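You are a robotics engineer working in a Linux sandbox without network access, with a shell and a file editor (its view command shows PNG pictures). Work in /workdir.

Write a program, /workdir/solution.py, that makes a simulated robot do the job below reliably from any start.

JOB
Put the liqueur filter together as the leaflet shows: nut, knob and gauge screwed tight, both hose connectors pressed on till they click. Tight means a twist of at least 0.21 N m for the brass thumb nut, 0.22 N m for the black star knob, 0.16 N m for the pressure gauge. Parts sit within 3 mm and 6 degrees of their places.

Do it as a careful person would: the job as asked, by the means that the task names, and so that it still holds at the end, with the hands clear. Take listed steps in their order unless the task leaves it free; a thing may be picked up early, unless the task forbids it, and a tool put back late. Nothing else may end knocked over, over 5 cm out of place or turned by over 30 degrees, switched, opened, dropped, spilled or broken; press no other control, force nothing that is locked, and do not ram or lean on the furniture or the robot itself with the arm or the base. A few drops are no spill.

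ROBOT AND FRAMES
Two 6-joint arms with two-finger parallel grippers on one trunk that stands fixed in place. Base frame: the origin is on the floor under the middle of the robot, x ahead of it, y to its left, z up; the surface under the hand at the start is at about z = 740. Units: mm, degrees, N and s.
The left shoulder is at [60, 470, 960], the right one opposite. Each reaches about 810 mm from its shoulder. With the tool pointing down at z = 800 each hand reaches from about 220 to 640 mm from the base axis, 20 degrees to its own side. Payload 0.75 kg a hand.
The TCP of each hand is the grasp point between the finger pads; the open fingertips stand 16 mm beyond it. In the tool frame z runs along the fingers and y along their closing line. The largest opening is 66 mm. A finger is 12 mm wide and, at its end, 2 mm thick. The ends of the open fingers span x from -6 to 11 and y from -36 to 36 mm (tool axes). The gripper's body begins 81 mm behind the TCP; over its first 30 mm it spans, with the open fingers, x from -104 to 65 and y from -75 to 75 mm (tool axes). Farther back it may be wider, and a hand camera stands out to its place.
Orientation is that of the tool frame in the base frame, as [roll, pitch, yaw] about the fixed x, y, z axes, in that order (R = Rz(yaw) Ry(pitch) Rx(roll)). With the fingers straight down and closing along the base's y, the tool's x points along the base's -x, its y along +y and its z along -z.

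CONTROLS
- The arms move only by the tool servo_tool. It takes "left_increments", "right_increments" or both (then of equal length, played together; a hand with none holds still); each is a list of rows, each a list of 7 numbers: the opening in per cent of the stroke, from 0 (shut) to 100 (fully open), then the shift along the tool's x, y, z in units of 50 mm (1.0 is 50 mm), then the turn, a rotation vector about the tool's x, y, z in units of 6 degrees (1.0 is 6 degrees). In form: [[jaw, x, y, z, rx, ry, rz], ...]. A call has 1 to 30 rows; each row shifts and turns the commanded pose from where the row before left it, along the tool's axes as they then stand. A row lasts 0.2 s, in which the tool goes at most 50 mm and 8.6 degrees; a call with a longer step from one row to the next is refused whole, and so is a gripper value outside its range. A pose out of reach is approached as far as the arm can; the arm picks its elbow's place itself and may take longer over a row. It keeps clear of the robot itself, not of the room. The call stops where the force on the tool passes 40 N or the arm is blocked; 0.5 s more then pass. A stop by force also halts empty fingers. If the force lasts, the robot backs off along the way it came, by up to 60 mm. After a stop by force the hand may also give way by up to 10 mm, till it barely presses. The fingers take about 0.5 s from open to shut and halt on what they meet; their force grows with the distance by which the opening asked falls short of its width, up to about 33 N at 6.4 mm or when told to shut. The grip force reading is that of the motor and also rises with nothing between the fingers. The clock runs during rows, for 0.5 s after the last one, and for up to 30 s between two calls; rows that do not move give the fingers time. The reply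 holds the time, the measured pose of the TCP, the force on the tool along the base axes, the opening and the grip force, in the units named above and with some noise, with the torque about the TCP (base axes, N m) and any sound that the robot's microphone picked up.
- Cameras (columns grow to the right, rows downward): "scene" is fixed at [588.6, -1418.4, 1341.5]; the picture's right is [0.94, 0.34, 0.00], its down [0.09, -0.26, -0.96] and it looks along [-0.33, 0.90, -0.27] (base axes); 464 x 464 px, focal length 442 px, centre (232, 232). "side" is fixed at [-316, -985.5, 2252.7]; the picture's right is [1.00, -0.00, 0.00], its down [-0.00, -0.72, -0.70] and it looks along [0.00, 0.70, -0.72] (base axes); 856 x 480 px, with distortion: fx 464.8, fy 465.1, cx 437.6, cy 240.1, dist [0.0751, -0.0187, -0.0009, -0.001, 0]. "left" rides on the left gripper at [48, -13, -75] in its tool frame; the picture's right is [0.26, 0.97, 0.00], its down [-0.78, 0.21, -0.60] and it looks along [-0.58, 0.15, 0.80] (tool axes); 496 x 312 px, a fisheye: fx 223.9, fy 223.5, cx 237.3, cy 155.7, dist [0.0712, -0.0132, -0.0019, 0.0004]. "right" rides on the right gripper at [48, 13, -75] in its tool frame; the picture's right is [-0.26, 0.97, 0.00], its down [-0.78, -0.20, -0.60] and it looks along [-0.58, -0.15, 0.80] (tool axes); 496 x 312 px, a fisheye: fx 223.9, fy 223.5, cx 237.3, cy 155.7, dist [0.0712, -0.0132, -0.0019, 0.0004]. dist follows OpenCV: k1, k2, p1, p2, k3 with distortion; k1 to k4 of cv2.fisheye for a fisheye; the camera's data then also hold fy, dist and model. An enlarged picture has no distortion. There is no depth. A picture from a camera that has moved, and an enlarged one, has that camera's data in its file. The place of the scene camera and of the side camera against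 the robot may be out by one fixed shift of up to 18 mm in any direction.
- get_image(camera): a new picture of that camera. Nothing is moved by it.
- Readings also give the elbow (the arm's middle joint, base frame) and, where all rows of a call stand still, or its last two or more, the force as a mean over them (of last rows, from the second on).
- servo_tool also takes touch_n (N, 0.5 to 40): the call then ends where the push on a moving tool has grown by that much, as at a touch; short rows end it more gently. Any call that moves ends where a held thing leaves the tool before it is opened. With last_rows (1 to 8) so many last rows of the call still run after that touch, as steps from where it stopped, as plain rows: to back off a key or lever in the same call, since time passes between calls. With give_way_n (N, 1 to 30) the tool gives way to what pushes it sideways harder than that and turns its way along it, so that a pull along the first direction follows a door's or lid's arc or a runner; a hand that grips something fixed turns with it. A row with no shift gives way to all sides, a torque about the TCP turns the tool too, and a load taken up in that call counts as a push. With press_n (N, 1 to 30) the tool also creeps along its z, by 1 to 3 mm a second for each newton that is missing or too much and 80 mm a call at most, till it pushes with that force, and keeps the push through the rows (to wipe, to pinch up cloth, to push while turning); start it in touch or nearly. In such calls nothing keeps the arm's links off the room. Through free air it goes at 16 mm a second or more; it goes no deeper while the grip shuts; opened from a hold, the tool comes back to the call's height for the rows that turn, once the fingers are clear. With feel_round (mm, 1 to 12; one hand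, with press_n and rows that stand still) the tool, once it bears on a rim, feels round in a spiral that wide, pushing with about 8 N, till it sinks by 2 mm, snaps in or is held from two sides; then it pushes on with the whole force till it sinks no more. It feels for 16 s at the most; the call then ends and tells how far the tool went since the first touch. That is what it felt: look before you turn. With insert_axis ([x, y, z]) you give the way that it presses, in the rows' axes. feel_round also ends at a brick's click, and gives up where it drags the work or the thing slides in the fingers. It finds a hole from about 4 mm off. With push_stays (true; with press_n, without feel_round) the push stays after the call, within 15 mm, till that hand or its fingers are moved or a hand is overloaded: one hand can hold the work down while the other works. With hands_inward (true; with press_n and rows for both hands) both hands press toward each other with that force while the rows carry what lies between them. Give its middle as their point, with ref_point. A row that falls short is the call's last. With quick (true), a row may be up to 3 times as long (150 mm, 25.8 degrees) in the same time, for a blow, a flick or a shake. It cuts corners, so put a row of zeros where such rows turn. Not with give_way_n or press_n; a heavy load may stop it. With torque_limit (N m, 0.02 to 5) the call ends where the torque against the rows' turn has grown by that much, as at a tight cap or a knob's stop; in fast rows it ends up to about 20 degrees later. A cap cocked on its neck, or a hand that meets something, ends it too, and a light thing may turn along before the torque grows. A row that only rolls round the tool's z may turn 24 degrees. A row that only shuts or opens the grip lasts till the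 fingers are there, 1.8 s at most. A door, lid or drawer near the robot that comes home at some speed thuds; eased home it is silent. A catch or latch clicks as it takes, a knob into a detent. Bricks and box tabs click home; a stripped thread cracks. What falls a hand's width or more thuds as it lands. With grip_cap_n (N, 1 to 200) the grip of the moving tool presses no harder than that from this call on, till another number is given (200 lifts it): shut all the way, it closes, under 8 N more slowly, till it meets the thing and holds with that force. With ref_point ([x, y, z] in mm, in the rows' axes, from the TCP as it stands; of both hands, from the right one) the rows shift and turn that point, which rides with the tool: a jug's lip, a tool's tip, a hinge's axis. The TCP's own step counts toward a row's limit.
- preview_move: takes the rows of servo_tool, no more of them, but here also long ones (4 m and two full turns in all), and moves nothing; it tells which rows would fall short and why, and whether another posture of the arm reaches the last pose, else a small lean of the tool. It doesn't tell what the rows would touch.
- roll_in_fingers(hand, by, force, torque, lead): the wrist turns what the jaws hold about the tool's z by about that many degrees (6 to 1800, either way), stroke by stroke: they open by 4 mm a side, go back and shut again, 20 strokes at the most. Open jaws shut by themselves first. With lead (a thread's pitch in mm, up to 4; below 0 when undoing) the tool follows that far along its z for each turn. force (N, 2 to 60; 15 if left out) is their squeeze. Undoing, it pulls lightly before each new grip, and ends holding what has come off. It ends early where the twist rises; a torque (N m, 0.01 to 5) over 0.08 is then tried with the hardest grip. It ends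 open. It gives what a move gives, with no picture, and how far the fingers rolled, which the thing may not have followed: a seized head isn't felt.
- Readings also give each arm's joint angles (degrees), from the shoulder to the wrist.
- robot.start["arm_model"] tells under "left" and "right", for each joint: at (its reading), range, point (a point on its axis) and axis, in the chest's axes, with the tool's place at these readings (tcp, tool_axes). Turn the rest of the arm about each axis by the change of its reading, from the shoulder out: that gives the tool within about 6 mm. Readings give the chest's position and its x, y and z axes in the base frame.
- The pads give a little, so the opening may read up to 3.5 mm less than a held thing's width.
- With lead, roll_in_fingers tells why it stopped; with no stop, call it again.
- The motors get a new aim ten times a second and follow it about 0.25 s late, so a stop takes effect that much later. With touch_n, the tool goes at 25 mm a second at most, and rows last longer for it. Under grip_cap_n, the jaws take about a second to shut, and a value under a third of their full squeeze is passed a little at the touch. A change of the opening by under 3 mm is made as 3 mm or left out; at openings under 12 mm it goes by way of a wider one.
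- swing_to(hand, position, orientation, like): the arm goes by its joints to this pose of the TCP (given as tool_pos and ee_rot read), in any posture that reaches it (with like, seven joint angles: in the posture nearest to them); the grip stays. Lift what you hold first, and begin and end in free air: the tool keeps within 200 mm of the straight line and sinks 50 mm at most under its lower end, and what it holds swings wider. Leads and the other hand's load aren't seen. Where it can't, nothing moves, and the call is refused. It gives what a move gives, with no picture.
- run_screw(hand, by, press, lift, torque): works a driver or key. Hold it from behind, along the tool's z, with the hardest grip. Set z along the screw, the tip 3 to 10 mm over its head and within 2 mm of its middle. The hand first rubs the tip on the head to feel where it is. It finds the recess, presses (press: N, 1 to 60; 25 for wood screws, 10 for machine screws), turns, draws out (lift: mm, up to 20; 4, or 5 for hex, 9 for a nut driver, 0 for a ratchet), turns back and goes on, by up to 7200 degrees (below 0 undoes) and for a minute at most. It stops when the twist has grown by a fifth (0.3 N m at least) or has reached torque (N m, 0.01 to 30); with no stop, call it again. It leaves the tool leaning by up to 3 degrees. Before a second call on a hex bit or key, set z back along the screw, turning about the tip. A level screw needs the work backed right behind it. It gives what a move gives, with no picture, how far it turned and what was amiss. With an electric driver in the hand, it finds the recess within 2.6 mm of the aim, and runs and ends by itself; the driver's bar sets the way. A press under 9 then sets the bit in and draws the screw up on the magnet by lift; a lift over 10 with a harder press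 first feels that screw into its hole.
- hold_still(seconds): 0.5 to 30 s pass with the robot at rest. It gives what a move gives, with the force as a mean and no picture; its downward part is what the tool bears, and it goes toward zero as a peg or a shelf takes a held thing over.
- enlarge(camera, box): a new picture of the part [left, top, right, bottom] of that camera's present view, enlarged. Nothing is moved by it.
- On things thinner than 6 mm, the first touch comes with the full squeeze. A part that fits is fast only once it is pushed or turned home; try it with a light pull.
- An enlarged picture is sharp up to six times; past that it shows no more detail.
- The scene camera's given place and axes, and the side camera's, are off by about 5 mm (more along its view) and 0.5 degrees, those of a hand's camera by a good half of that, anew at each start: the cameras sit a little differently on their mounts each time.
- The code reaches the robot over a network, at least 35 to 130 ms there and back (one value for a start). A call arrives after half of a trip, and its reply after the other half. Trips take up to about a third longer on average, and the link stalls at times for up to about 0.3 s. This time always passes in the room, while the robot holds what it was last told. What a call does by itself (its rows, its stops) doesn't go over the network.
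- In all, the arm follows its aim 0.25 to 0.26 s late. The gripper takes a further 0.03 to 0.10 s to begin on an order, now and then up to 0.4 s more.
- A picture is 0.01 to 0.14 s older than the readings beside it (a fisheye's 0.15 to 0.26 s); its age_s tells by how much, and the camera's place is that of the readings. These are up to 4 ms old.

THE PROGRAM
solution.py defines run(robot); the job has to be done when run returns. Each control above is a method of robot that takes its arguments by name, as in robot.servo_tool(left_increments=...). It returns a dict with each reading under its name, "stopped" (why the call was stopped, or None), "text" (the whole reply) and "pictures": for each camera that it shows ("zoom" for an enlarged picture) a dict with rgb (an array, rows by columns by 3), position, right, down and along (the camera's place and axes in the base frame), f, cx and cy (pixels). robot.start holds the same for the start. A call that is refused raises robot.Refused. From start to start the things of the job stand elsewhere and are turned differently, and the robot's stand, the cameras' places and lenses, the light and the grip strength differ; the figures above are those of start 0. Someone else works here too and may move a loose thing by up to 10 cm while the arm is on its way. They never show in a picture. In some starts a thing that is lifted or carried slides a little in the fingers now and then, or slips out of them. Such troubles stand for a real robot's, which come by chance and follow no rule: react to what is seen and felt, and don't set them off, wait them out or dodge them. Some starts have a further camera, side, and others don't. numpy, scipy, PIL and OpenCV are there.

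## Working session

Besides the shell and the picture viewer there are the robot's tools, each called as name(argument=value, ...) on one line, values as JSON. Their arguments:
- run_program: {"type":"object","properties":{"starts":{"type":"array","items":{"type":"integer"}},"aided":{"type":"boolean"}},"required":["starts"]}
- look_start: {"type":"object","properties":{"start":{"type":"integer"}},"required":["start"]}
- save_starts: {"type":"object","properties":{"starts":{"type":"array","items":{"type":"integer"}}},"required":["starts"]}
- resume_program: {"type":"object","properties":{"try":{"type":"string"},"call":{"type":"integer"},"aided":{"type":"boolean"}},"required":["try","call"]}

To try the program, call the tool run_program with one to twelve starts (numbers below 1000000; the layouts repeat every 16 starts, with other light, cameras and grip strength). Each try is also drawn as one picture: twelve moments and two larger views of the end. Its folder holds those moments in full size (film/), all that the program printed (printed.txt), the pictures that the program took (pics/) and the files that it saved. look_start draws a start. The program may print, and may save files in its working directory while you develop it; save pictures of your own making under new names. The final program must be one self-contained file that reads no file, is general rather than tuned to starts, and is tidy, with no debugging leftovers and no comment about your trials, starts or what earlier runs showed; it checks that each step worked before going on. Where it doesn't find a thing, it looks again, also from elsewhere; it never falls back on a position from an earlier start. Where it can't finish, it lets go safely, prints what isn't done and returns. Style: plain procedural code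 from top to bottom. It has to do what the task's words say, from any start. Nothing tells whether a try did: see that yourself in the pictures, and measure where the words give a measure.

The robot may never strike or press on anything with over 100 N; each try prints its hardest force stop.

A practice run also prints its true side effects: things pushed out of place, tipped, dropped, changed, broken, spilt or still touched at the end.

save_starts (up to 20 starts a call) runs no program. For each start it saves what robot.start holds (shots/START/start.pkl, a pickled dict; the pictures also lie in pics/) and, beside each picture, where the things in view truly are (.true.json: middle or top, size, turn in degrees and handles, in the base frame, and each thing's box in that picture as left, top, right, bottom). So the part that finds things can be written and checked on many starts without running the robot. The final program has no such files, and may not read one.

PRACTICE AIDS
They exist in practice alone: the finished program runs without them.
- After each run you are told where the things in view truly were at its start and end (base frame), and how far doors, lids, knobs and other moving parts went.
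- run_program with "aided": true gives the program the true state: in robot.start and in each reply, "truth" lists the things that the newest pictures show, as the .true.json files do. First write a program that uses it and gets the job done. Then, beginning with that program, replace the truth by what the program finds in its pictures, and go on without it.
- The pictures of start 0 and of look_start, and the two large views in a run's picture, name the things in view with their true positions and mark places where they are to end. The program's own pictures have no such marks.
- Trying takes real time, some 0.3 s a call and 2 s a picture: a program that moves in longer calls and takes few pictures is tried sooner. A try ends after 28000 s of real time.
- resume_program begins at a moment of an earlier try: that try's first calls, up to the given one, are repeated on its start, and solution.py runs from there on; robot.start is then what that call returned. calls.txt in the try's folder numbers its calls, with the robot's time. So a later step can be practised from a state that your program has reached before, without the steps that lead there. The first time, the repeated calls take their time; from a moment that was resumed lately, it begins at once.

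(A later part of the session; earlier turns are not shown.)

run_program(starts=[5008,5009,5010,5011,5012,5013,5014,5015,5016,5019,5022,5023], aided=false)

```text
start 5008: the program ran to its end; ended at 1631 s after 1040 calls; force stops 0; side effects: none; picture: runs/045_start5008/film.png
truly, at the start (base frame, mm): filter base middle [442.0, 110.0, 819.0], turned -10.0 degrees; red seal ring middle [324.0, 448.0, 748.0], turned 87.0 degrees; blue spacer disc middle [445.0, 523.0, 745.0], turned 116.0 degrees; brown filter pad middle [481.0, 295.0, 754.0], turned -132.0 degrees; blue spacer disc middle [609.0, 257.0, 752.0], turned -98.0 degrees; yellow filter pad middle [560.0, 365.0, 754.0], turned -90.0 degrees; blue spacer disc middle [502.0, 365.0, 754.0], turned -94.0 degrees; white filter pad middle [432.0, 449.0, 754.0], turned -176.0 degrees; blue spacer disc middle [404.0, 347.0, 754.0], turned 118.0 degrees; clear filter bell middle [553.0, -46.0, 804.0], turned 84.0 degrees; brass thumb nut middle [345.0, -177.0, 752.0], turned -72.0 degrees; black star knob middle [415.0, -275.0, 750.0], turned -96.0 degrees; pressure gauge middle [462.0, -86.0, 765.0], turned -40.0 degrees; red hose connector middle [415.0, -155.0, 760.0], turned 19.0 degrees; blue hose connector middle [558.0, -124.0, 760.0], turned -167.0 degrees; fittings board middle [478.0, -125.0, 749.0], turned -90.0 degrees
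truly, at the end (base frame, mm): filter base middle [442.0, 110.0, 819.0], turned -10.0 degrees; red seal ring middle [443.0, 110.0, 770.0], turned -23.0 degrees; blue spacer disc middle [442.0, 111.0, 797.0], turned -57.0 degrees; brown filter pad middle [443.0, 110.0, 787.0], turned 90.0 degrees; blue spacer disc middle [442.0, 111.0, 777.0], turned -100.0 degrees; yellow filter pad middle [442.0, 110.0, 807.0], turned -175.0 degrees; blue spacer disc middle [442.0, 110.0, 837.0], turned 131.0 degrees; white filter pad middle [443.0, 109.0, 827.0], turned -112.0 degrees; blue spacer disc middle [442.0, 110.0, 817.0], turned 103.0 degrees; clear filter bell middle [442.0, 109.0, 829.0], turned 138.0 degrees; brass thumb nut middle [442.0, 110.0, 848.0], turned 152.0 degrees; black star knob middle [442.0, 110.0, 895.0], turned 154.0 degrees; pressure gauge middle [513.0, 130.0, 782.0], turned -84.0 degrees; red hose connector middle [372.0, 94.0, 789.0], turned -61.0 degrees; blue hose connector middle [502.0, 71.0, 789.0], turned -99.0 degrees; disc board middle [478.0, 365.0, 744.0], turned -90.0 degrees

start 5009: the program ran to its end; ended at 1788 s after 1150 calls; force stops 0; side effects: none; picture: runs/045_start5009/film.png
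truly, at the start (base frame, mm): filter base middle [426.0, -144.0, 819.0], turned 33.0 degrees; red seal ring middle [396.0, 115.0, 753.0], turned -90.0 degrees; blue spacer disc middle [519.0, 185.0, 754.0], turned 167.0 degrees; brown filter pad middle [478.0, 35.0, 754.0], turned -90.0 degrees; blue spacer disc middle [547.0, 10.0, 754.0], turned -62.0 degrees; yellow filter pad middle [538.0, 118.0, 754.0], turned -2.0 degrees; blue spacer disc middle [478.0, 115.0, 754.0], turned -90.0 degrees; white filter pad middle [539.0, 280.0, 745.0], turned -28.0 degrees; blue spacer disc middle [379.0, 0.0, 754.0], turned -57.0 degrees; clear filter bell middle [529.0, -371.0, 804.0], turned -44.0 degrees; brass thumb nut middle [342.0, -356.0, 752.0], turned -83.0 degrees; black star knob middle [430.0, -508.0, 750.0], turned 62.0 degrees; pressure gauge middle [413.0, -265.0, 760.0], turned -179.0 degrees; red hose connector middle [424.0, -388.0, 760.0], turned -38.0 degrees; blue hose connector middle [474.0, -234.0, 751.0], turned -66.0 degrees; disc board middle [478.0, 115.0, 744.0], turned -90.0 degrees
truly, at the end (base frame, mm): filter base middle [426.0, -144.0, 819.0], turned 33.0 degrees; red seal ring middle [426.0, -144.0, 770.0], turned -44.0 degrees; blue spacer disc middle [427.0, -144.0, 777.0], turned -131.0 degrees; brown filter pad middle [426.0, -144.0, 787.0], turned -106.0 degrees; blue spacer disc middle [426.0, -145.0, 797.0], turned -114.0 degrees; yellow filter pad middle [427.0, -144.0, 807.0], turned 57.0 degrees; blue spacer disc middle [425.0, -145.0, 817.0], turned 172.0 degrees; white filter pad middle [426.0, -145.0, 827.0], turned -123.0 degrees; blue spacer disc middle [426.0, -145.0, 837.0], turned 178.0 degrees; clear filter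 bell middle [427.0, -144.0, 829.0], turned -16.0 degrees; brass thumb nut middle [426.0, -144.0, 848.0], turned 96.0 degrees; black star knob middle [426.0, -144.0, 895.0], turned 176.0 degrees; pressure gauge middle [464.0, -81.0, 782.0], turned 40.0 degrees; red hose connector middle [385.0, -204.0, 789.0], turned -18.0 degrees; blue hose connector middle [497.0, -132.0, 789.0], turned -97.0 degrees; fittings board middle [478.0, -375.0, 749.0], turned -90.0 degrees

start 5010: the program ran to its end; ended at 1732 s after 1170 calls; force stops 0; side effects: none; picture: runs/045_start5010/film.png
truly, at the start (base frame, mm): filter base middle [404.0, 89.0, 819.0], turned -77.0 degrees; red seal ring middle [396.0, 365.0, 753.0], turned -90.0 degrees; blue spacer disc middle [512.0, 540.0, 745.0], turned -38.0 degrees; brown filter pad middle [485.0, 241.0, 753.0], turned 53.0 degrees; blue spacer disc middle [562.0, 266.0, 754.0], turned -90.0 degrees; yellow filter pad middle [569.0, 362.0, 754.0], turned -45.0 degrees; blue spacer disc middle [478.0, 365.0, 754.0], turned -90.0 degrees; white filter pad middle [418.0, 513.0, 745.0], turned 92.0 degrees; blue spacer disc middle [346.0, 240.0, 751.0], turned -121.0 degrees; clear filter bell middle [560.0, -94.0, 804.0], turned -91.0 degrees; brass thumb nut middle [343.0, -61.0, 752.0], turned -143.0 degrees; black star knob middle [487.0, -199.0, 759.0], turned 31.0 degrees; pressure gauge middle [431.0, -117.0, 765.0], turned -18.0 degrees; red hose connector middle [470.0, -64.0, 760.0], turned -80.0 degrees; blue hose connector middle [380.0, -121.0, 760.0], turned 175.0 degrees; fittings board middle [478.0, -133.0, 749.0], turned -91.0 degrees
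truly, at the end (base frame, mm): filter base middle [404.0, 87.0, 819.0], turned -77.0 degrees; red seal ring middle [404.0, 87.0, 770.0], turned -90.0 degrees; blue spacer disc middle [405.0, 86.0, 777.0], turned -58.0 degrees; brown filter pad middle [405.0, 86.0, 787.0], turned -131.0 degrees; blue spacer disc middle [405.0, 87.0, 797.0], turned -110.0 degrees; yellow filter pad middle [405.0, 87.0, 807.0], turned -77.0 degrees; blue spacer disc middle [405.0, 87.0, 817.0], turned -142.0 degrees; white filter pad middle [405.0, 87.0, 827.0], turned -38.0 degrees; blue spacer disc middle [404.0, 87.0, 837.0], turned 127.0 degrees; clear filter bell middle [404.0, 87.0, 829.0], turned -48.0 degrees; brass thumb nut middle [404.0, 87.0, 848.0], turned -122.0 degrees; black star knob middle [404.0, 87.0, 895.0], turned 16.0 degrees; pressure gauge middle [450.0, 29.0, 782.0], turned 71.0 degrees; red hose connector middle [362.0, 145.0, 789.0], turned -137.0 degrees; blue hose connector middle [391.0, 16.0, 789.0], turned -64.0 degrees; disc board middle [478.0, 365.0, 744.0], turned -90.0 degrees

start 5011: the program ran to its end; ended at 2045 s after 1436 calls; force stops 0; side effects: none; picture: runs/045_start5011/film.png
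truly, at the start (base frame, mm): filter base middle [469.0, -63.0, 819.0], turned 11.0 degrees; red seal ring middle [446.0, 215.0, 753.0], turned -90.0 degrees; blue spacer disc middle [534.0, 373.0, 745.0], turned 60.0 degrees; brown filter pad middle [535.0, 97.0, 754.0], turned -1.0 degrees; blue spacer disc middle [631.0, 108.0, 754.0], turned -132.0 degrees; yellow filter pad middle [610.0, 215.0, 754.0], turned -90.0 degrees; blue spacer disc middle [528.0, 215.0, 754.0], turned -90.0 degrees; white filter pad middle [520.0, 295.0, 754.0], turned 33.0 degrees; blue spacer disc middle [449.0, 117.0, 754.0], turned -102.0 degrees; clear filter bell middle [599.0, -240.0, 804.0], turned -89.0 degrees; brass thumb nut middle [498.0, -234.0, 755.0], turned 51.0 degrees; black star knob middle [529.0, -354.0, 759.0], turned -107.0 degrees; pressure gauge middle [601.0, -320.0, 765.0], turned -89.0 degrees; red hose connector middle [401.0, -289.0, 760.0], turned 53.0 degrees; blue hose connector middle [407.0, -339.0, 760.0], turned -41.0 degrees; disc board middle [528.0, 215.0, 744.0], turned -90.0 degrees
truly, at the end (base frame, mm): filter base middle [466.0, -60.0, 819.0], turned 13.0 degrees; red seal ring middle [467.0, -61.0, 770.0], turned 110.0 degrees; blue spacer disc middle [467.0, -60.0, 817.0], turned -85.0 degrees; brown filter pad middle [467.0, -61.0, 787.0], turned 28.0 degrees; blue spacer disc middle [466.0, -60.0, 837.0], turned -174.0 degrees; yellow filter pad middle [466.0, -60.0, 807.0], turned -137.0 degrees; blue spacer disc middle [466.0, -60.0, 777.0], turned -151.0 degrees; white filter pad middle [466.0, -61.0, 827.0], turned 148.0 degrees; blue spacer disc middle [466.0, -60.0, 797.0], turned -153.0 degrees; clear filter bell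 middle [467.0, -60.0, 829.0], turned -120.0 degrees; brass thumb nut middle [466.0, -60.0, 848.0], turned 100.0 degrees; black star knob middle [466.0, -60.0, 895.0], turned -127.0 degrees; pressure gauge middle [523.0, -14.0, 782.0], turned -140.0 degrees; red hose connector middle [409.0, -103.0, 789.0], turned 138.0 degrees; blue hose connector middle [537.0, -72.0, 789.0], turned -70.0 degrees; fittings board middle [515.0, -282.0, 749.0], turned -89.0 degrees

start 5012: the program ran to its end; ended at 1918 s after 1324 calls; force stops 0; side effects: none; picture: runs/045_start5012/film.png
truly, at the start (base frame, mm): filter base middle [451.0, -35.0, 819.0], turned -100.0 degrees; red seal ring middle [380.0, 208.0, 753.0], turned -91.0 degrees; blue spacer disc middle [525.0, 344.0, 751.0], turned -57.0 degrees; brown filter pad middle [470.0, 112.0, 754.0], turned 151.0 degrees; blue spacer disc middle [608.0, 109.0, 752.0], turned 132.0 degrees; yellow filter pad middle [531.0, 211.0, 754.0], turned -92.0 degrees; blue spacer disc middle [453.0, 211.0, 754.0], turned -15.0 degrees; white filter pad middle [424.0, 391.0, 745.0], turned 72.0 degrees; blue spacer disc middle [372.0, 119.0, 754.0], turned -155.0 degrees; clear filter bell middle [545.0, -86.0, 768.0], turned -27.0 degrees; brass thumb nut middle [369.0, -218.0, 755.0], turned 179.0 degrees; black star knob middle [402.0, -370.0, 755.0], turned 62.0 degrees; pressure gauge middle [592.0, -343.0, 765.0], turned 2.0 degrees; red hose connector middle [455.0, -285.0, 760.0], turned -23.0 degrees; blue hose connector middle [403.0, -266.0, 760.0], turned 94.0 degrees; disc board middle [478.0, 215.0, 744.0], turned -90.0 degrees
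truly, at the end (base frame, mm): filter base middle [451.0, -35.0, 819.0], turned -100.0 degrees; red seal ring middle [450.0, -36.0, 770.0], turned 82.0 degrees; blue spacer disc middle [450.0, -35.0, 797.0], turned -170.0 degrees; brown filter pad middle [451.0, -36.0, 787.0], turned 117.0 degrees; blue spacer disc middle [451.0, -36.0, 777.0], turned 126.0 degrees; yellow filter pad middle [451.0, -36.0, 807.0], turned -164.0 degrees; blue spacer disc middle [451.0, -36.0, 817.0], turned -134.0 degrees; white filter pad middle [451.0, -35.0, 827.0], turned -173.0 degrees; blue spacer disc middle [450.0, -35.0, 837.0], turned -107.0 degrees; clear filter bell middle [450.0, -36.0, 829.0], turned -179.0 degrees; brass thumb nut middle [451.0, -35.0, 848.0], turned 165.0 degrees; black star knob middle [451.0, -35.0, 895.0], turned -126.0 degrees; pressure gauge middle [471.0, -106.0, 782.0], turned 83.0 degrees; red hose connector middle [434.0, 34.0, 789.0], turned -175.0 degrees; blue hose connector middle [412.0, -96.0, 789.0], turned 122.0 degrees; fittings board middle [478.0, -275.0, 749.0], turned -90.0 degrees

start 5013: the program ran to its end; ended at 1833 s after 1108 calls; force stops 0; side effects: none; picture: runs/045_start5013/film.png
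truly, at the start (base frame, mm): filter base middle [400.0, -147.0, 819.0], turned -137.0 degrees; red seal ring middle [279.0, 217.0, 749.0], turned -113.0 degrees; blue spacer disc middle [547.0, 254.0, 750.0], turned -128.0 degrees; brown filter pad middle [428.0, 35.0, 754.0], turned -90.0 degrees; blue spacer disc middle [510.0, 35.0, 754.0], turned -90.0 degrees; yellow filter pad middle [510.0, 115.0, 754.0], turned -90.0 degrees; blue spacer disc middle [421.0, 159.0, 754.0], turned -141.0 degrees; white filter pad middle [400.0, 274.0, 745.0], turned -163.0 degrees; blue spacer disc middle [360.0, 23.0, 754.0], turned 115.0 degrees; clear filter bell middle [459.0, -315.0, 804.0], turned 84.0 degrees; brass thumb nut middle [398.0, -290.0, 755.0], turned -161.0 degrees; black star knob middle [428.0, -450.0, 759.0], turned -60.0 degrees; pressure gauge middle [493.0, -409.0, 765.0], turned -100.0 degrees; red hose connector middle [256.0, -317.0, 750.0], turned -15.0 degrees; blue hose connector middle [554.0, -274.0, 751.0], turned 61.0 degrees; fittings board middle [426.0, -374.0, 749.0], turned -95.0 degrees
truly, at the end (base frame, mm): filter base middle [400.0, -148.0, 819.0], turned -137.0 degrees; red seal ring middle [401.0, -147.0, 770.0], turned -4.0 degrees; blue spacer disc middle [400.0, -148.0, 777.0], turned 84.0 degrees; brown filter pad middle [400.0, -148.0, 787.0], turned -34.0 degrees; blue spacer disc middle [401.0, -148.0, 797.0], turned -78.0 degrees; yellow filter pad middle [400.0, -149.0, 807.0], turned -152.0 degrees; blue spacer disc middle [400.0, -148.0, 817.0], turned 82.0 degrees; white filter pad middle [400.0, -148.0, 827.0], turned -98.0 degrees; blue spacer disc middle [401.0, -147.0, 837.0], turned 93.0 degrees;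 clear filter bell middle [399.0, -148.0, 829.0], turned 2.0 degrees; brass thumb nut middle [400.0, -148.0, 848.0], turned -34.0 degrees; black star knob middle [400.0, -148.0, 895.0], turned -145.0 degrees; pressure gauge middle [373.0, -216.0, 782.0], turned -92.0 degrees; red hose connector middle [430.0, -83.0, 789.0], turned 179.0 degrees; blue hose connector middle [333.0, -172.0, 789.0], turned 24.0 degrees; fittings board middle [426.0, -374.0, 749.0], turned -95.0 degrees

start 5014: the program ran to its end; ended at 1773 s after 1271 calls; force stops 0; side effects: none; picture: runs/045_start5014/film.png
truly, at the start (base frame, mm): filter base middle [399.0, -15.0, 819.0], turned 1.0 degrees; red seal ring middle [349.0, 300.0, 752.0], turned -85.0 degrees; blue spacer disc middle [404.0, 442.0, 745.0], turned 136.0 degrees; brown filter pad middle [488.0, 199.0, 754.0], turned -17.0 degrees; blue spacer disc middle [555.0, 213.0, 754.0], turned -4.0 degrees; yellow filter pad middle [575.0, 284.0, 754.0], turned 132.0 degrees; blue spacer disc middle [494.0, 289.0, 754.0], turned 92.0 degrees; white filter pad middle [509.0, 445.0, 745.0], turned -39.0 degrees; blue spacer disc middle [382.0, 178.0, 754.0], turned -25.0 degrees; clear filter bell middle [293.0, -320.0, 769.0], turned -65.0 degrees; brass thumb nut middle [592.0, -275.0, 755.0], turned 18.0 degrees; black star knob middle [453.0, -281.0, 759.0], turned -67.0 degrees; pressure gauge middle [556.0, -196.0, 765.0], turned -33.0 degrees; red hose connector middle [574.0, -133.0, 753.0], turned 140.0 degrees; blue hose connector middle [500.0, -133.0, 753.0], turned 35.0 degrees; disc board middle [478.0, 265.0, 744.0], turned -90.0 degrees
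truly, at the end (base frame, mm): filter base middle [397.0, -12.0, 819.0], turned 3.0 degrees; red seal ring middle [398.0, -13.0, 770.0], turned 75.0 degrees; blue spacer disc middle [398.0, -13.0, 777.0], turned 12.0 degrees; brown filter pad middle [397.0, -12.0, 787.0], turned 26.0 degrees; blue spacer disc middle [398.0, -12.0, 797.0], turned 67.0 degrees; yellow filter pad middle [398.0, -12.0, 807.0], turned 160.0 degrees; blue spacer disc middle [397.0, -12.0, 817.0], turned -26.0 degrees; white filter pad middle [397.0, -12.0, 827.0], turned -120.0 degrees; blue spacer disc middle [398.0, -12.0, 837.0], turned -17.0 degrees; clear filter bell middle [397.0, -12.0, 829.0], turned 155.0 degrees; brass thumb nut middle [397.0, -12.0, 848.0], turned 20.0 degrees; black star knob middle [397.0, -12.0, 895.0], turned -56.0 degrees; pressure gauge middle [461.0, 23.0, 782.0], turned 9.0 degrees; red hose connector middle [333.0, -44.0, 789.0], turned -179.0 degrees; blue hose connector middle [465.0, -37.0, 789.0], turned -102.0 degrees; disc board middle [478.0, 265.0, 744.0], turned -90.0 degrees

start 5015: the program ran to its end; ended at 1406 s after 913 calls; force stops 0; side effects: none; picture: runs/045_start5015/film.png
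truly, at the start (base frame, mm): filter base middle [374.0, 16.0, 819.0], turned 63.0 degrees; red seal ring middle [368.0, 318.0, 753.0], turned 92.0 degrees; blue spacer disc middle [450.0, 445.0, 745.0], turned 85.0 degrees; brown filter pad middle [492.0, 241.0, 754.0], turned -63.0 degrees; blue spacer disc middle [575.0, 138.0, 752.0], turned -38.0 degrees; yellow filter pad middle [562.0, 291.0, 754.0], turned -75.0 degrees; blue spacer disc middle [343.0, 415.0, 745.0], turned -116.0 degrees; white filter pad middle [566.0, 374.0, 754.0], turned -107.0 degrees; blue spacer disc middle [401.0, 226.0, 754.0], turned -73.0 degrees; clear filter bell middle [575.0, -187.0, 804.0], turned -84.0 degrees; brass thumb nut middle [348.0, -299.0, 753.0], turned 105.0 degrees; black star knob middle [451.0, -354.0, 750.0], turned 154.0 degrees; pressure gauge middle [490.0, -259.0, 765.0], turned 110.0 degrees; red hose connector middle [386.0, -159.0, 760.0], turned -66.0 degrees; blue hose connector middle [433.0, -134.0, 753.0], turned -178.0 degrees; disc board middle [478.0, 265.0, 744.0], turned -90.0 degrees
truly, at the end (base frame, mm): filter base middle [374.0, 17.0, 819.0], turned 63.0 degrees; red seal ring middle [374.0, 17.0, 770.0], turned 71.0 degrees; blue spacer disc middle [374.0, 16.0, 797.0], turned 29.0 degrees; brown filter pad middle [374.0, 17.0, 787.0], turned 155.0 degrees; blue spacer disc middle [373.0, 16.0, 837.0], turned -17.0 degrees; yellow filter pad middle [374.0, 17.0, 807.0], turned -141.0 degrees; blue spacer disc middle [374.0, 17.0, 817.0], turned -65.0 degrees; white filter pad middle [374.0, 17.0, 827.0], turned 115.0 degrees; blue spacer disc middle [374.0, 17.0, 777.0], turned 3.0 degrees; clear filter bell middle [373.0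, 16.0, 829.0], turned -4.0 degrees; brass thumb nut middle [374.0, 17.0, 848.0], turned -52.0 degrees; black star knob middle [374.0, 17.0, 895.0], turned -151.0 degrees; pressure gauge middle [375.0, 90.0, 782.0], turned -174.0 degrees; red hose connector middle [369.0, -55.0, 789.0], turned -16.0 degrees; blue hose connector middle [428.0, 62.0, 789.0], turned 53.0 degrees; disc board middle [478.0, 265.0, 744.0], turned -90.0 degrees

start 5016: the program ran to its end; ended at 1708 s after 1071 calls; force stops 0; side effects: none; picture: runs/045_start5016/film.png
truly, at the start (base frame, mm): filter base middle [403.0, -87.0, 819.0], turned 124.0 degrees; red seal ring middle [368.0, 173.0, 753.0], turned 24.0 degrees; blue spacer disc middle [568.0, 268.0, 754.0], turned 13.0 degrees; brown filter pad middle [443.0, 70.0, 754.0], turned -145.0 degrees; blue spacer disc middle [556.0, 51.0, 754.0], turned -94.0 degrees; yellow filter pad middle [498.0, 204.0, 754.0], turned -89.0 degrees; blue spacer disc middle [348.0, 295.0, 751.0], turned 28.0 degrees; white filter pad middle [426.0, 297.0, 751.0], turned -10.0 degrees; blue spacer disc middle [347.0, 78.0, 752.0], turned 32.0 degrees; clear filter bell middle [586.0, -331.0, 804.0], turned -2.0 degrees; brass thumb nut middle [458.0, -250.0, 755.0], turned -47.0 degrees; black star knob middle [447.0, -456.0, 750.0], turned 69.0 degrees; pressure gauge middle [385.0, -313.0, 765.0], turned -156.0 degrees; red hose connector middle [358.0, -397.0, 760.0], turned 52.0 degrees; blue hose connector middle [450.0, -341.0, 760.0], turned -159.0 degrees; disc board middle [478.0, 165.0, 744.0], turned -90.0 degrees
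truly, at the end (base frame, mm): filter base middle [401.0, -87.0, 819.0], turned 123.0 degrees; red seal ring middle [401.0, -86.0, 770.0], turned 148.0 degrees; blue spacer disc middle [402.0, -87.0, 777.0], turned -11.0 degrees; brown filter pad middle [401.0, -87.0, 787.0], turned -148.0 degrees; blue spacer disc middle [401.0, -87.0, 797.0], turned 177.0 degrees; yellow filter pad middle [401.0, -88.0, 807.0], turned -171.0 degrees; blue spacer disc middle [402.0, -87.0, 817.0], turned -125.0 degrees; white filter pad middle [400.0, -87.0, 827.0], turned 169.0 degrees; blue spacer disc middle [401.0, -87.0, 837.0], turned 128.0 degrees; clear filter bell middle [402.0, -87.0, 829.0], turned -5.0 degrees; brass thumb nut middle [401.0, -87.0, 848.0], turned -155.0 degrees; black star knob middle [401.0, -87.0, 895.0], turned 31.0 degrees; pressure gauge middle [338.0, -50.0, 782.0], turned 113.0 degrees; red hose connector middle [461.0, -127.0, 789.0], turned -63.0 degrees; blue hose connector middle [388.0, -15.0, 789.0], turned 164.0 degrees; fittings board middle [478.0, -325.0, 749.0], turned -90.0 degrees

start 5019: the program ran to its end; ended at 2103 s after 1316 calls; force stops 0; side effects: none; picture: runs/045_start5019/film.png
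truly, at the start (base frame, mm): filter base middle [456.0, -16.0, 819.0], turned 174.0 degrees; red seal ring middle [388.0, 260.0, 753.0], turned 158.0 degrees; blue spacer disc middle [490.0, 388.0, 753.0], turned -140.0 degrees; brown filter pad middle [478.0, 185.0, 754.0], turned -90.0 degrees; blue spacer disc middle [596.0, 176.0, 754.0], turned -35.0 degrees; yellow filter pad middle [560.0, 265.0, 754.0], turned -90.0 degrees; blue spacer disc middle [483.0, 302.0, 754.0], turned -74.0 degrees; white filter pad middle [396.0, 345.0, 754.0], turned -90.0 degrees; blue spacer disc middle [371.0, 170.0, 754.0], turned 126.0 degrees; clear filter bell middle [588.0, -53.0, 769.0], turned 153.0 degrees; brass thumb nut middle [494.0, -171.0, 755.0], turned -81.0 degrees; black star knob middle [452.0, -290.0, 759.0], turned -134.0 degrees; pressure gauge middle [545.0, -281.0, 765.0], turned -135.0 degrees; red hose connector middle [425.0, -160.0, 760.0], turned -135.0 degrees; blue hose connector middle [369.0, -149.0, 760.0], turned -35.0 degrees; disc board middle [478.0, 265.0, 744.0], turned -90.0 degrees
truly, at the end (base frame, mm): filter base middle [456.0, -16.0, 819.0], turned 174.0 degrees; red seal ring middle [455.0, -16.0, 770.0], turned -57.0 degrees; blue spacer disc middle [455.0, -15.0, 777.0], turned 67.0 degrees; brown filter pad middle [455.0, -15.0, 787.0], turned 80.0 degrees; blue spacer disc middle [455.0, -16.0, 817.0], turned -88.0 degrees; yellow filter pad middle [455.0, -15.0, 807.0], turned -169.0 degrees; blue spacer disc middle [455.0, -15.0, 797.0], turned 104.0 degrees; white filter pad middle [456.0, -16.0, 827.0], turned -56.0 degrees; blue spacer disc middle [455.0, -16.0, 837.0], turned 174.0 degrees; clear filter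 bell middle [456.0, -15.0, 829.0], turned 50.0 degrees; brass thumb nut middle [456.0, -16.0, 848.0], turned -29.0 degrees; black star knob middle [456.0, -16.0, 895.0], turned -70.0 degrees; pressure gauge middle [386.0, -40.0, 782.0], turned -55.0 degrees; red hose connector middle [524.0, 5.0, 789.0], turned -75.0 degrees; blue hose connector middle [393.0, 20.0, 789.0], turned 151.0 degrees; disc board middle [478.0, 265.0, 744.0], turned -90.0 degrees

start 5022: the program ran to its end; ended at 1738 s after 1134 calls; force stops 0; side effects: none; picture: runs/045_start5022/film.png
truly, at the start (base frame, mm): filter base middle [419.0, 33.0, 819.0], turned 167.0 degrees; red seal ring middle [396.0, 265.0, 753.0], turned -90.0 degrees; blue spacer disc middle [404.0, 342.0, 754.0], turned 130.0 degrees; brown filter pad middle [459.0, 160.0, 754.0], turned -90.0 degrees; blue spacer disc middle [587.0, 174.0, 754.0], turned 59.0 degrees; yellow filter pad middle [319.0, 380.0, 745.0], turned -180.0 degrees; blue spacer disc middle [496.0, 301.0, 754.0], turned 150.0 degrees; white filter pad middle [583.0, 441.0, 745.0], turned 38.0 degrees; blue spacer disc middle [375.0, 160.0, 754.0], turned -8.0 degrees; clear filter bell middle [624.0, -88.0, 768.0], turned 150.0 degrees; brass thumb nut middle [368.0, -229.0, 755.0], turned 92.0 degrees; black star knob middle [453.0, -292.0, 759.0], turned 135.0 degrees; pressure gauge middle [509.0, -178.0, 765.0], turned 13.0 degrees; red hose connector middle [422.0, -142.0, 760.0], turned 25.0 degrees; blue hose connector middle [374.0, -328.0, 750.0], turned -75.0 degrees; fittings board middle [478.0, -225.0, 749.0], turned -90.0 degrees
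truly, at the end (base frame, mm): filter base middle [419.0, 34.0, 819.0], turned 167.0 degrees; red seal ring middle [419.0, 34.0, 770.0], turned -66.0 degrees; blue spacer disc middle [419.0, 33.0, 817.0], turned 20.0 degrees; brown filter pad middle [419.0, 33.0, 787.0], turned -152.0 degrees; blue spacer disc middle [419.0, 33.0, 797.0], turned 7.0 degrees; yellow filter pad middle [419.0, 33.0, 807.0], turned -10.0 degrees; blue spacer disc middle [419.0, 33.0, 777.0], turned -180.0 degrees; white filter pad middle [419.0, 33.0, 827.0], turned -154.0 degrees; blue spacer disc middle [420.0, 33.0, 837.0], turned 87.0 degrees; clear filter bell middle [420.0, 33.0, 829.0], turned 103.0 degrees; brass thumb nut middle [419.0, 34.0, 848.0], turned 5.0 degrees; black star knob middle [419.0, 34.0, 895.0], turned 75.0 degrees; pressure gauge middle [347.0, 18.0, 782.0], turned 43.0 degrees; red hose connector middle [489.0, 45.0, 789.0], turned -81.0 degrees; blue hose connector middle [360.0, 77.0, 789.0], turned -113.0 degrees; disc board middle [478.0, 265.0, 744.0], turned -90.0 degrees

start 5023: the program ran to its end; ended at 1547 s after 977 calls; force stops 0; side effects: none; picture: runs/045_start5023/film.png
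truly, at the start (base frame, mm): filter base middle [348.0, -27.0, 819.0], turned 177.0 degrees; red seal ring middle [278.0, 222.0, 749.0], turned -96.0 degrees; blue spacer disc middle [411.0, 313.0, 754.0], turned 125.0 degrees; brown filter pad middle [430.0, 154.0, 754.0], turned -11.0 degrees; blue spacer disc middle [540.0, 101.0, 754.0], turned 17.0 degrees; yellow filter pad middle [510.0, 215.0, 754.0], turned -90.0 degrees; blue spacer disc middle [428.0, 215.0, 754.0], turned -90.0 degrees; white filter pad middle [542.0, 276.0, 754.0], turned -3.0 degrees; blue spacer disc middle [346.0, 135.0, 754.0], turned -90.0 degrees; clear filter bell middle [518.0, -191.0, 804.0], turned -71.0 degrees; brass thumb nut middle [381.0, -220.0, 755.0], turned 114.0 degrees; black star knob middle [483.0, -416.0, 750.0], turned -89.0 degrees; pressure gauge middle [313.0, -250.0, 765.0], turned -7.0 degrees; red hose connector middle [329.0, -172.0, 751.0], turned 103.0 degrees; blue hose connector middle [307.0, -305.0, 760.0], turned 19.0 degrees; fittings board middle [428.0, -275.0, 749.0], turned -90.0 degrees
truly, at the end (base frame, mm): filter base middle [347.0, -27.0, 819.0], turned 177.0 degrees; red seal ring middle [347.0, -28.0, 770.0], turned -39.0 degrees; blue spacer disc middle [348.0, -28.0, 777.0], turned 97.0 degrees; brown filter pad middle [347.0, -27.0, 787.0], turned -51.0 degrees; blue spacer disc middle [347.0, -27.0, 837.0], turned 65.0 degrees; yellow filter pad middle [347.0, -27.0, 807.0], turned -101.0 degrees; blue spacer disc middle [347.0, -27.0, 797.0], turned -51.0 degrees; white filter pad middle [347.0, -28.0, 827.0], turned -65.0 degrees; blue spacer disc middle [347.0, -27.0, 817.0], turned -34.0 degrees; clear filter bell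 middle [348.0, -27.0, 829.0], turned -14.0 degrees; brass thumb nut middle [347.0, -27.0, 848.0], turned 75.0 degrees; black star knob middle [347.0, -27.0, 895.0], turned -128.0 degrees; pressure gauge middle [280.0, -56.0, 782.0], turned -46.0 degrees; red hose connector middle [414.0, -3.0, 789.0], turned 29.0 degrees; blue hose connector middle [282.0, 4.0, 789.0], turned 42.0 degrees; fittings board middle [428.0, -275.0, 749.0], turned -90.0 degrees
```

```bash
cd /workdir && for s in 5008 5009 5010 5011 5012 5013 5014 5015 5016 5019 5022 5023; do echo "== $s: $(wc -c < runs/045_start$s/printed.txt) bytes; pics $(ls runs/045_start$s/pics/*.png | wc -l)"; cat runs/045_start$s/printed.txt; done; ls runs/045_start5011; head -5 runs/045_start5011/calls.txt; cat dev/sheet.py
```

```text
== 5008: 0 bytes; pics 207
== 5009: 0 bytes; pics 210
== 5010: 0 bytes; pics 220
== 5011: 0 bytes; pics 213
== 5012: 0 bytes; pics 213
== 5013: 0 bytes; pics 235
== 5014: 0 bytes; pics 215
== 5015: 0 bytes; pics 206
== 5016: 0 bytes; pics 216
== 5019: 0 bytes; pics 213
== 5022: 0 bytes; pics 215
== 5023: 0 bytes; pics 213
calls.txt
film
film.png
pics
printed.txt
solution.py
1 2.9 s servo_tool
2 4.4 s servo_tool
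3 4.5 s get_image
4 11.3 s servo_tool
5 12.2 s servo_tool
import sys,glob,cv2,numpy as np,os,re
d=sys.argv[1]; lo=int(sys.argv[2]) if len(sys.argv)>2 else 0; hi=int(sys.argv[3]) if len(sys.argv)>3 else 10**6
w=int(sys.argv[4]) if len(sys.argv)>4 else 112
out=sys.argv[5] if len(sys.argv)>5 else 'dev/v.png'
fs=sorted((int(os.path.basename(f).split('_')[0]),f) for f in glob.glob(d+'/pics/*_zoom.png'))
fs=[x for x in fs if lo<=x[0]<=hi]
cols=1568//w; rows=-(-len(fs)//cols); M=np.zeros((rows*w,cols*w,3),np.uint8)
for k,(n,f) in enumerate(fs):
    im=cv2.imread(f); s=w/max(im.shape[:2]); im=cv2.resize(im,None,fx=s,fy=s,interpolation=cv2.INTER_AREA)[:w,:w]
    cv2.putText(im,str(n),(2,12),0,0.42,(0,0,0),3,cv2.LINE_AA);cv2.putText(im,str(n),(2,12),0,0.42,(0,255,0),1,cv2.LINE_AA)
    y,x=k//cols*w,k%cols*w; M[y:y+im.shape[0],x:x+im.shape[1]]=im
cv2.imwrite(out,M); print(d,len(fs))
```

View /workdir/runs/045_start5011/film.png

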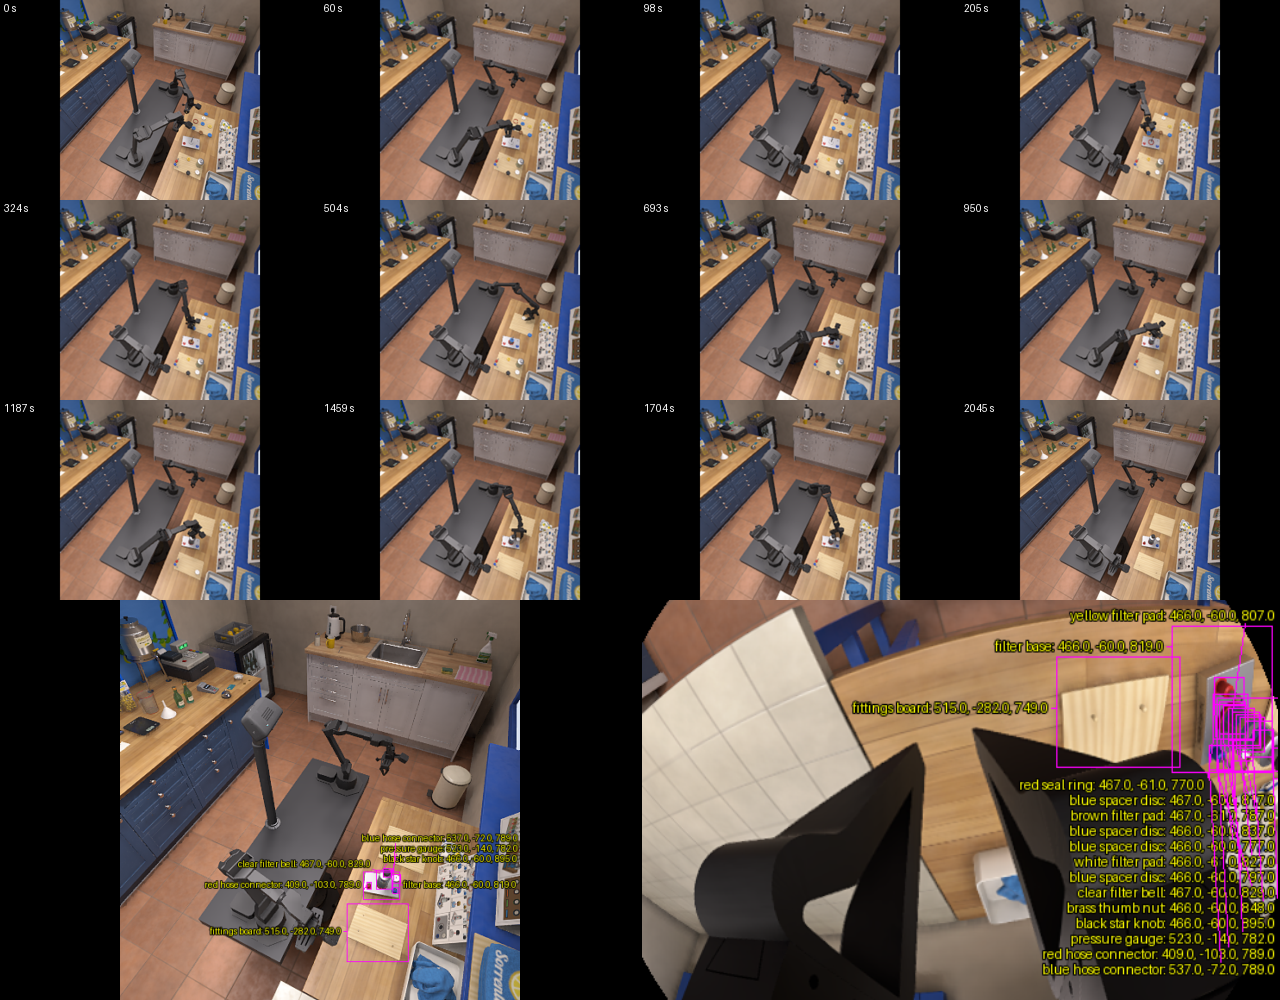

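```bash
cd /workdir && for s in 5008 5009 5010 5011 5012 5013 5014 5015 5016 5019 5022 5023; do python3 dev/sheet.py runs/045_start$s 105 99999 112 dev/sheet_$s.png; done; cmp solution.py runs/045_start5008/solution.py && echo same
```

```text
runs/045_start5008 116
runs/045_start5009 119
runs/045_start5010 127
runs/045_start5011 120
runs/045_start5012 122
runs/045_start5013 138
runs/045_start5014 120
runs/045_start5015 114
runs/045_start5016 123
runs/045_start5019 122
runs/045_start5022 124
runs/045_start5023 121
same
```

View /workdir/dev/sheet_5013.png

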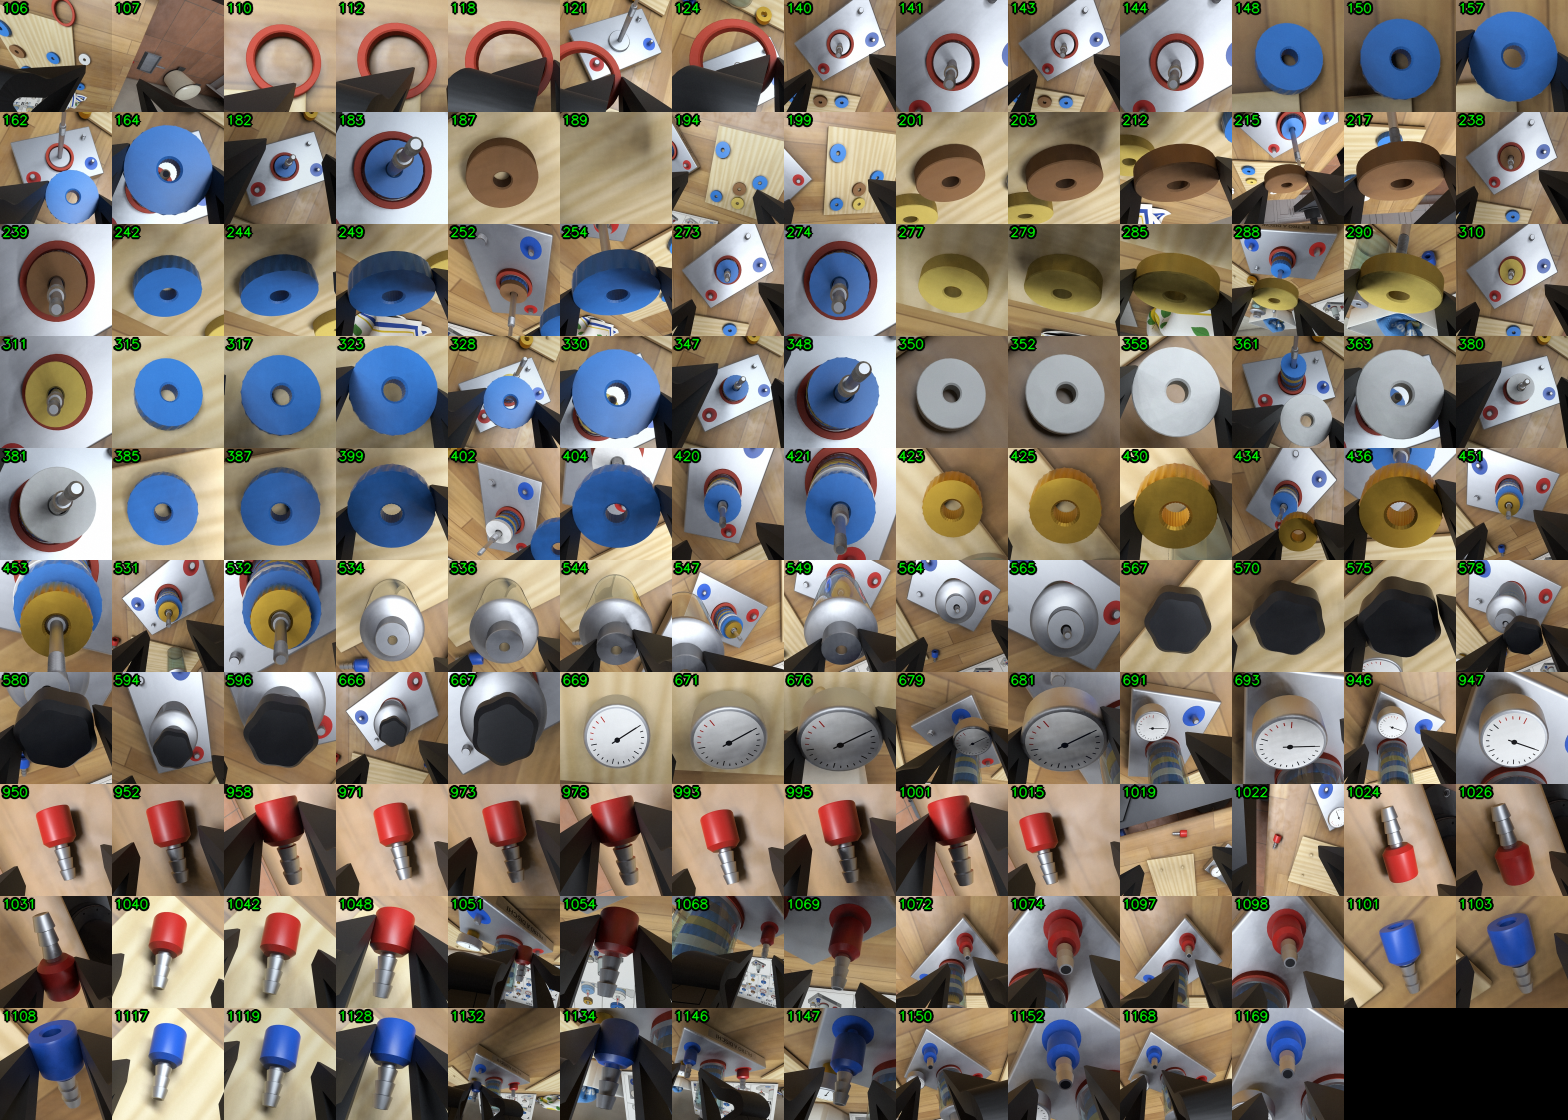

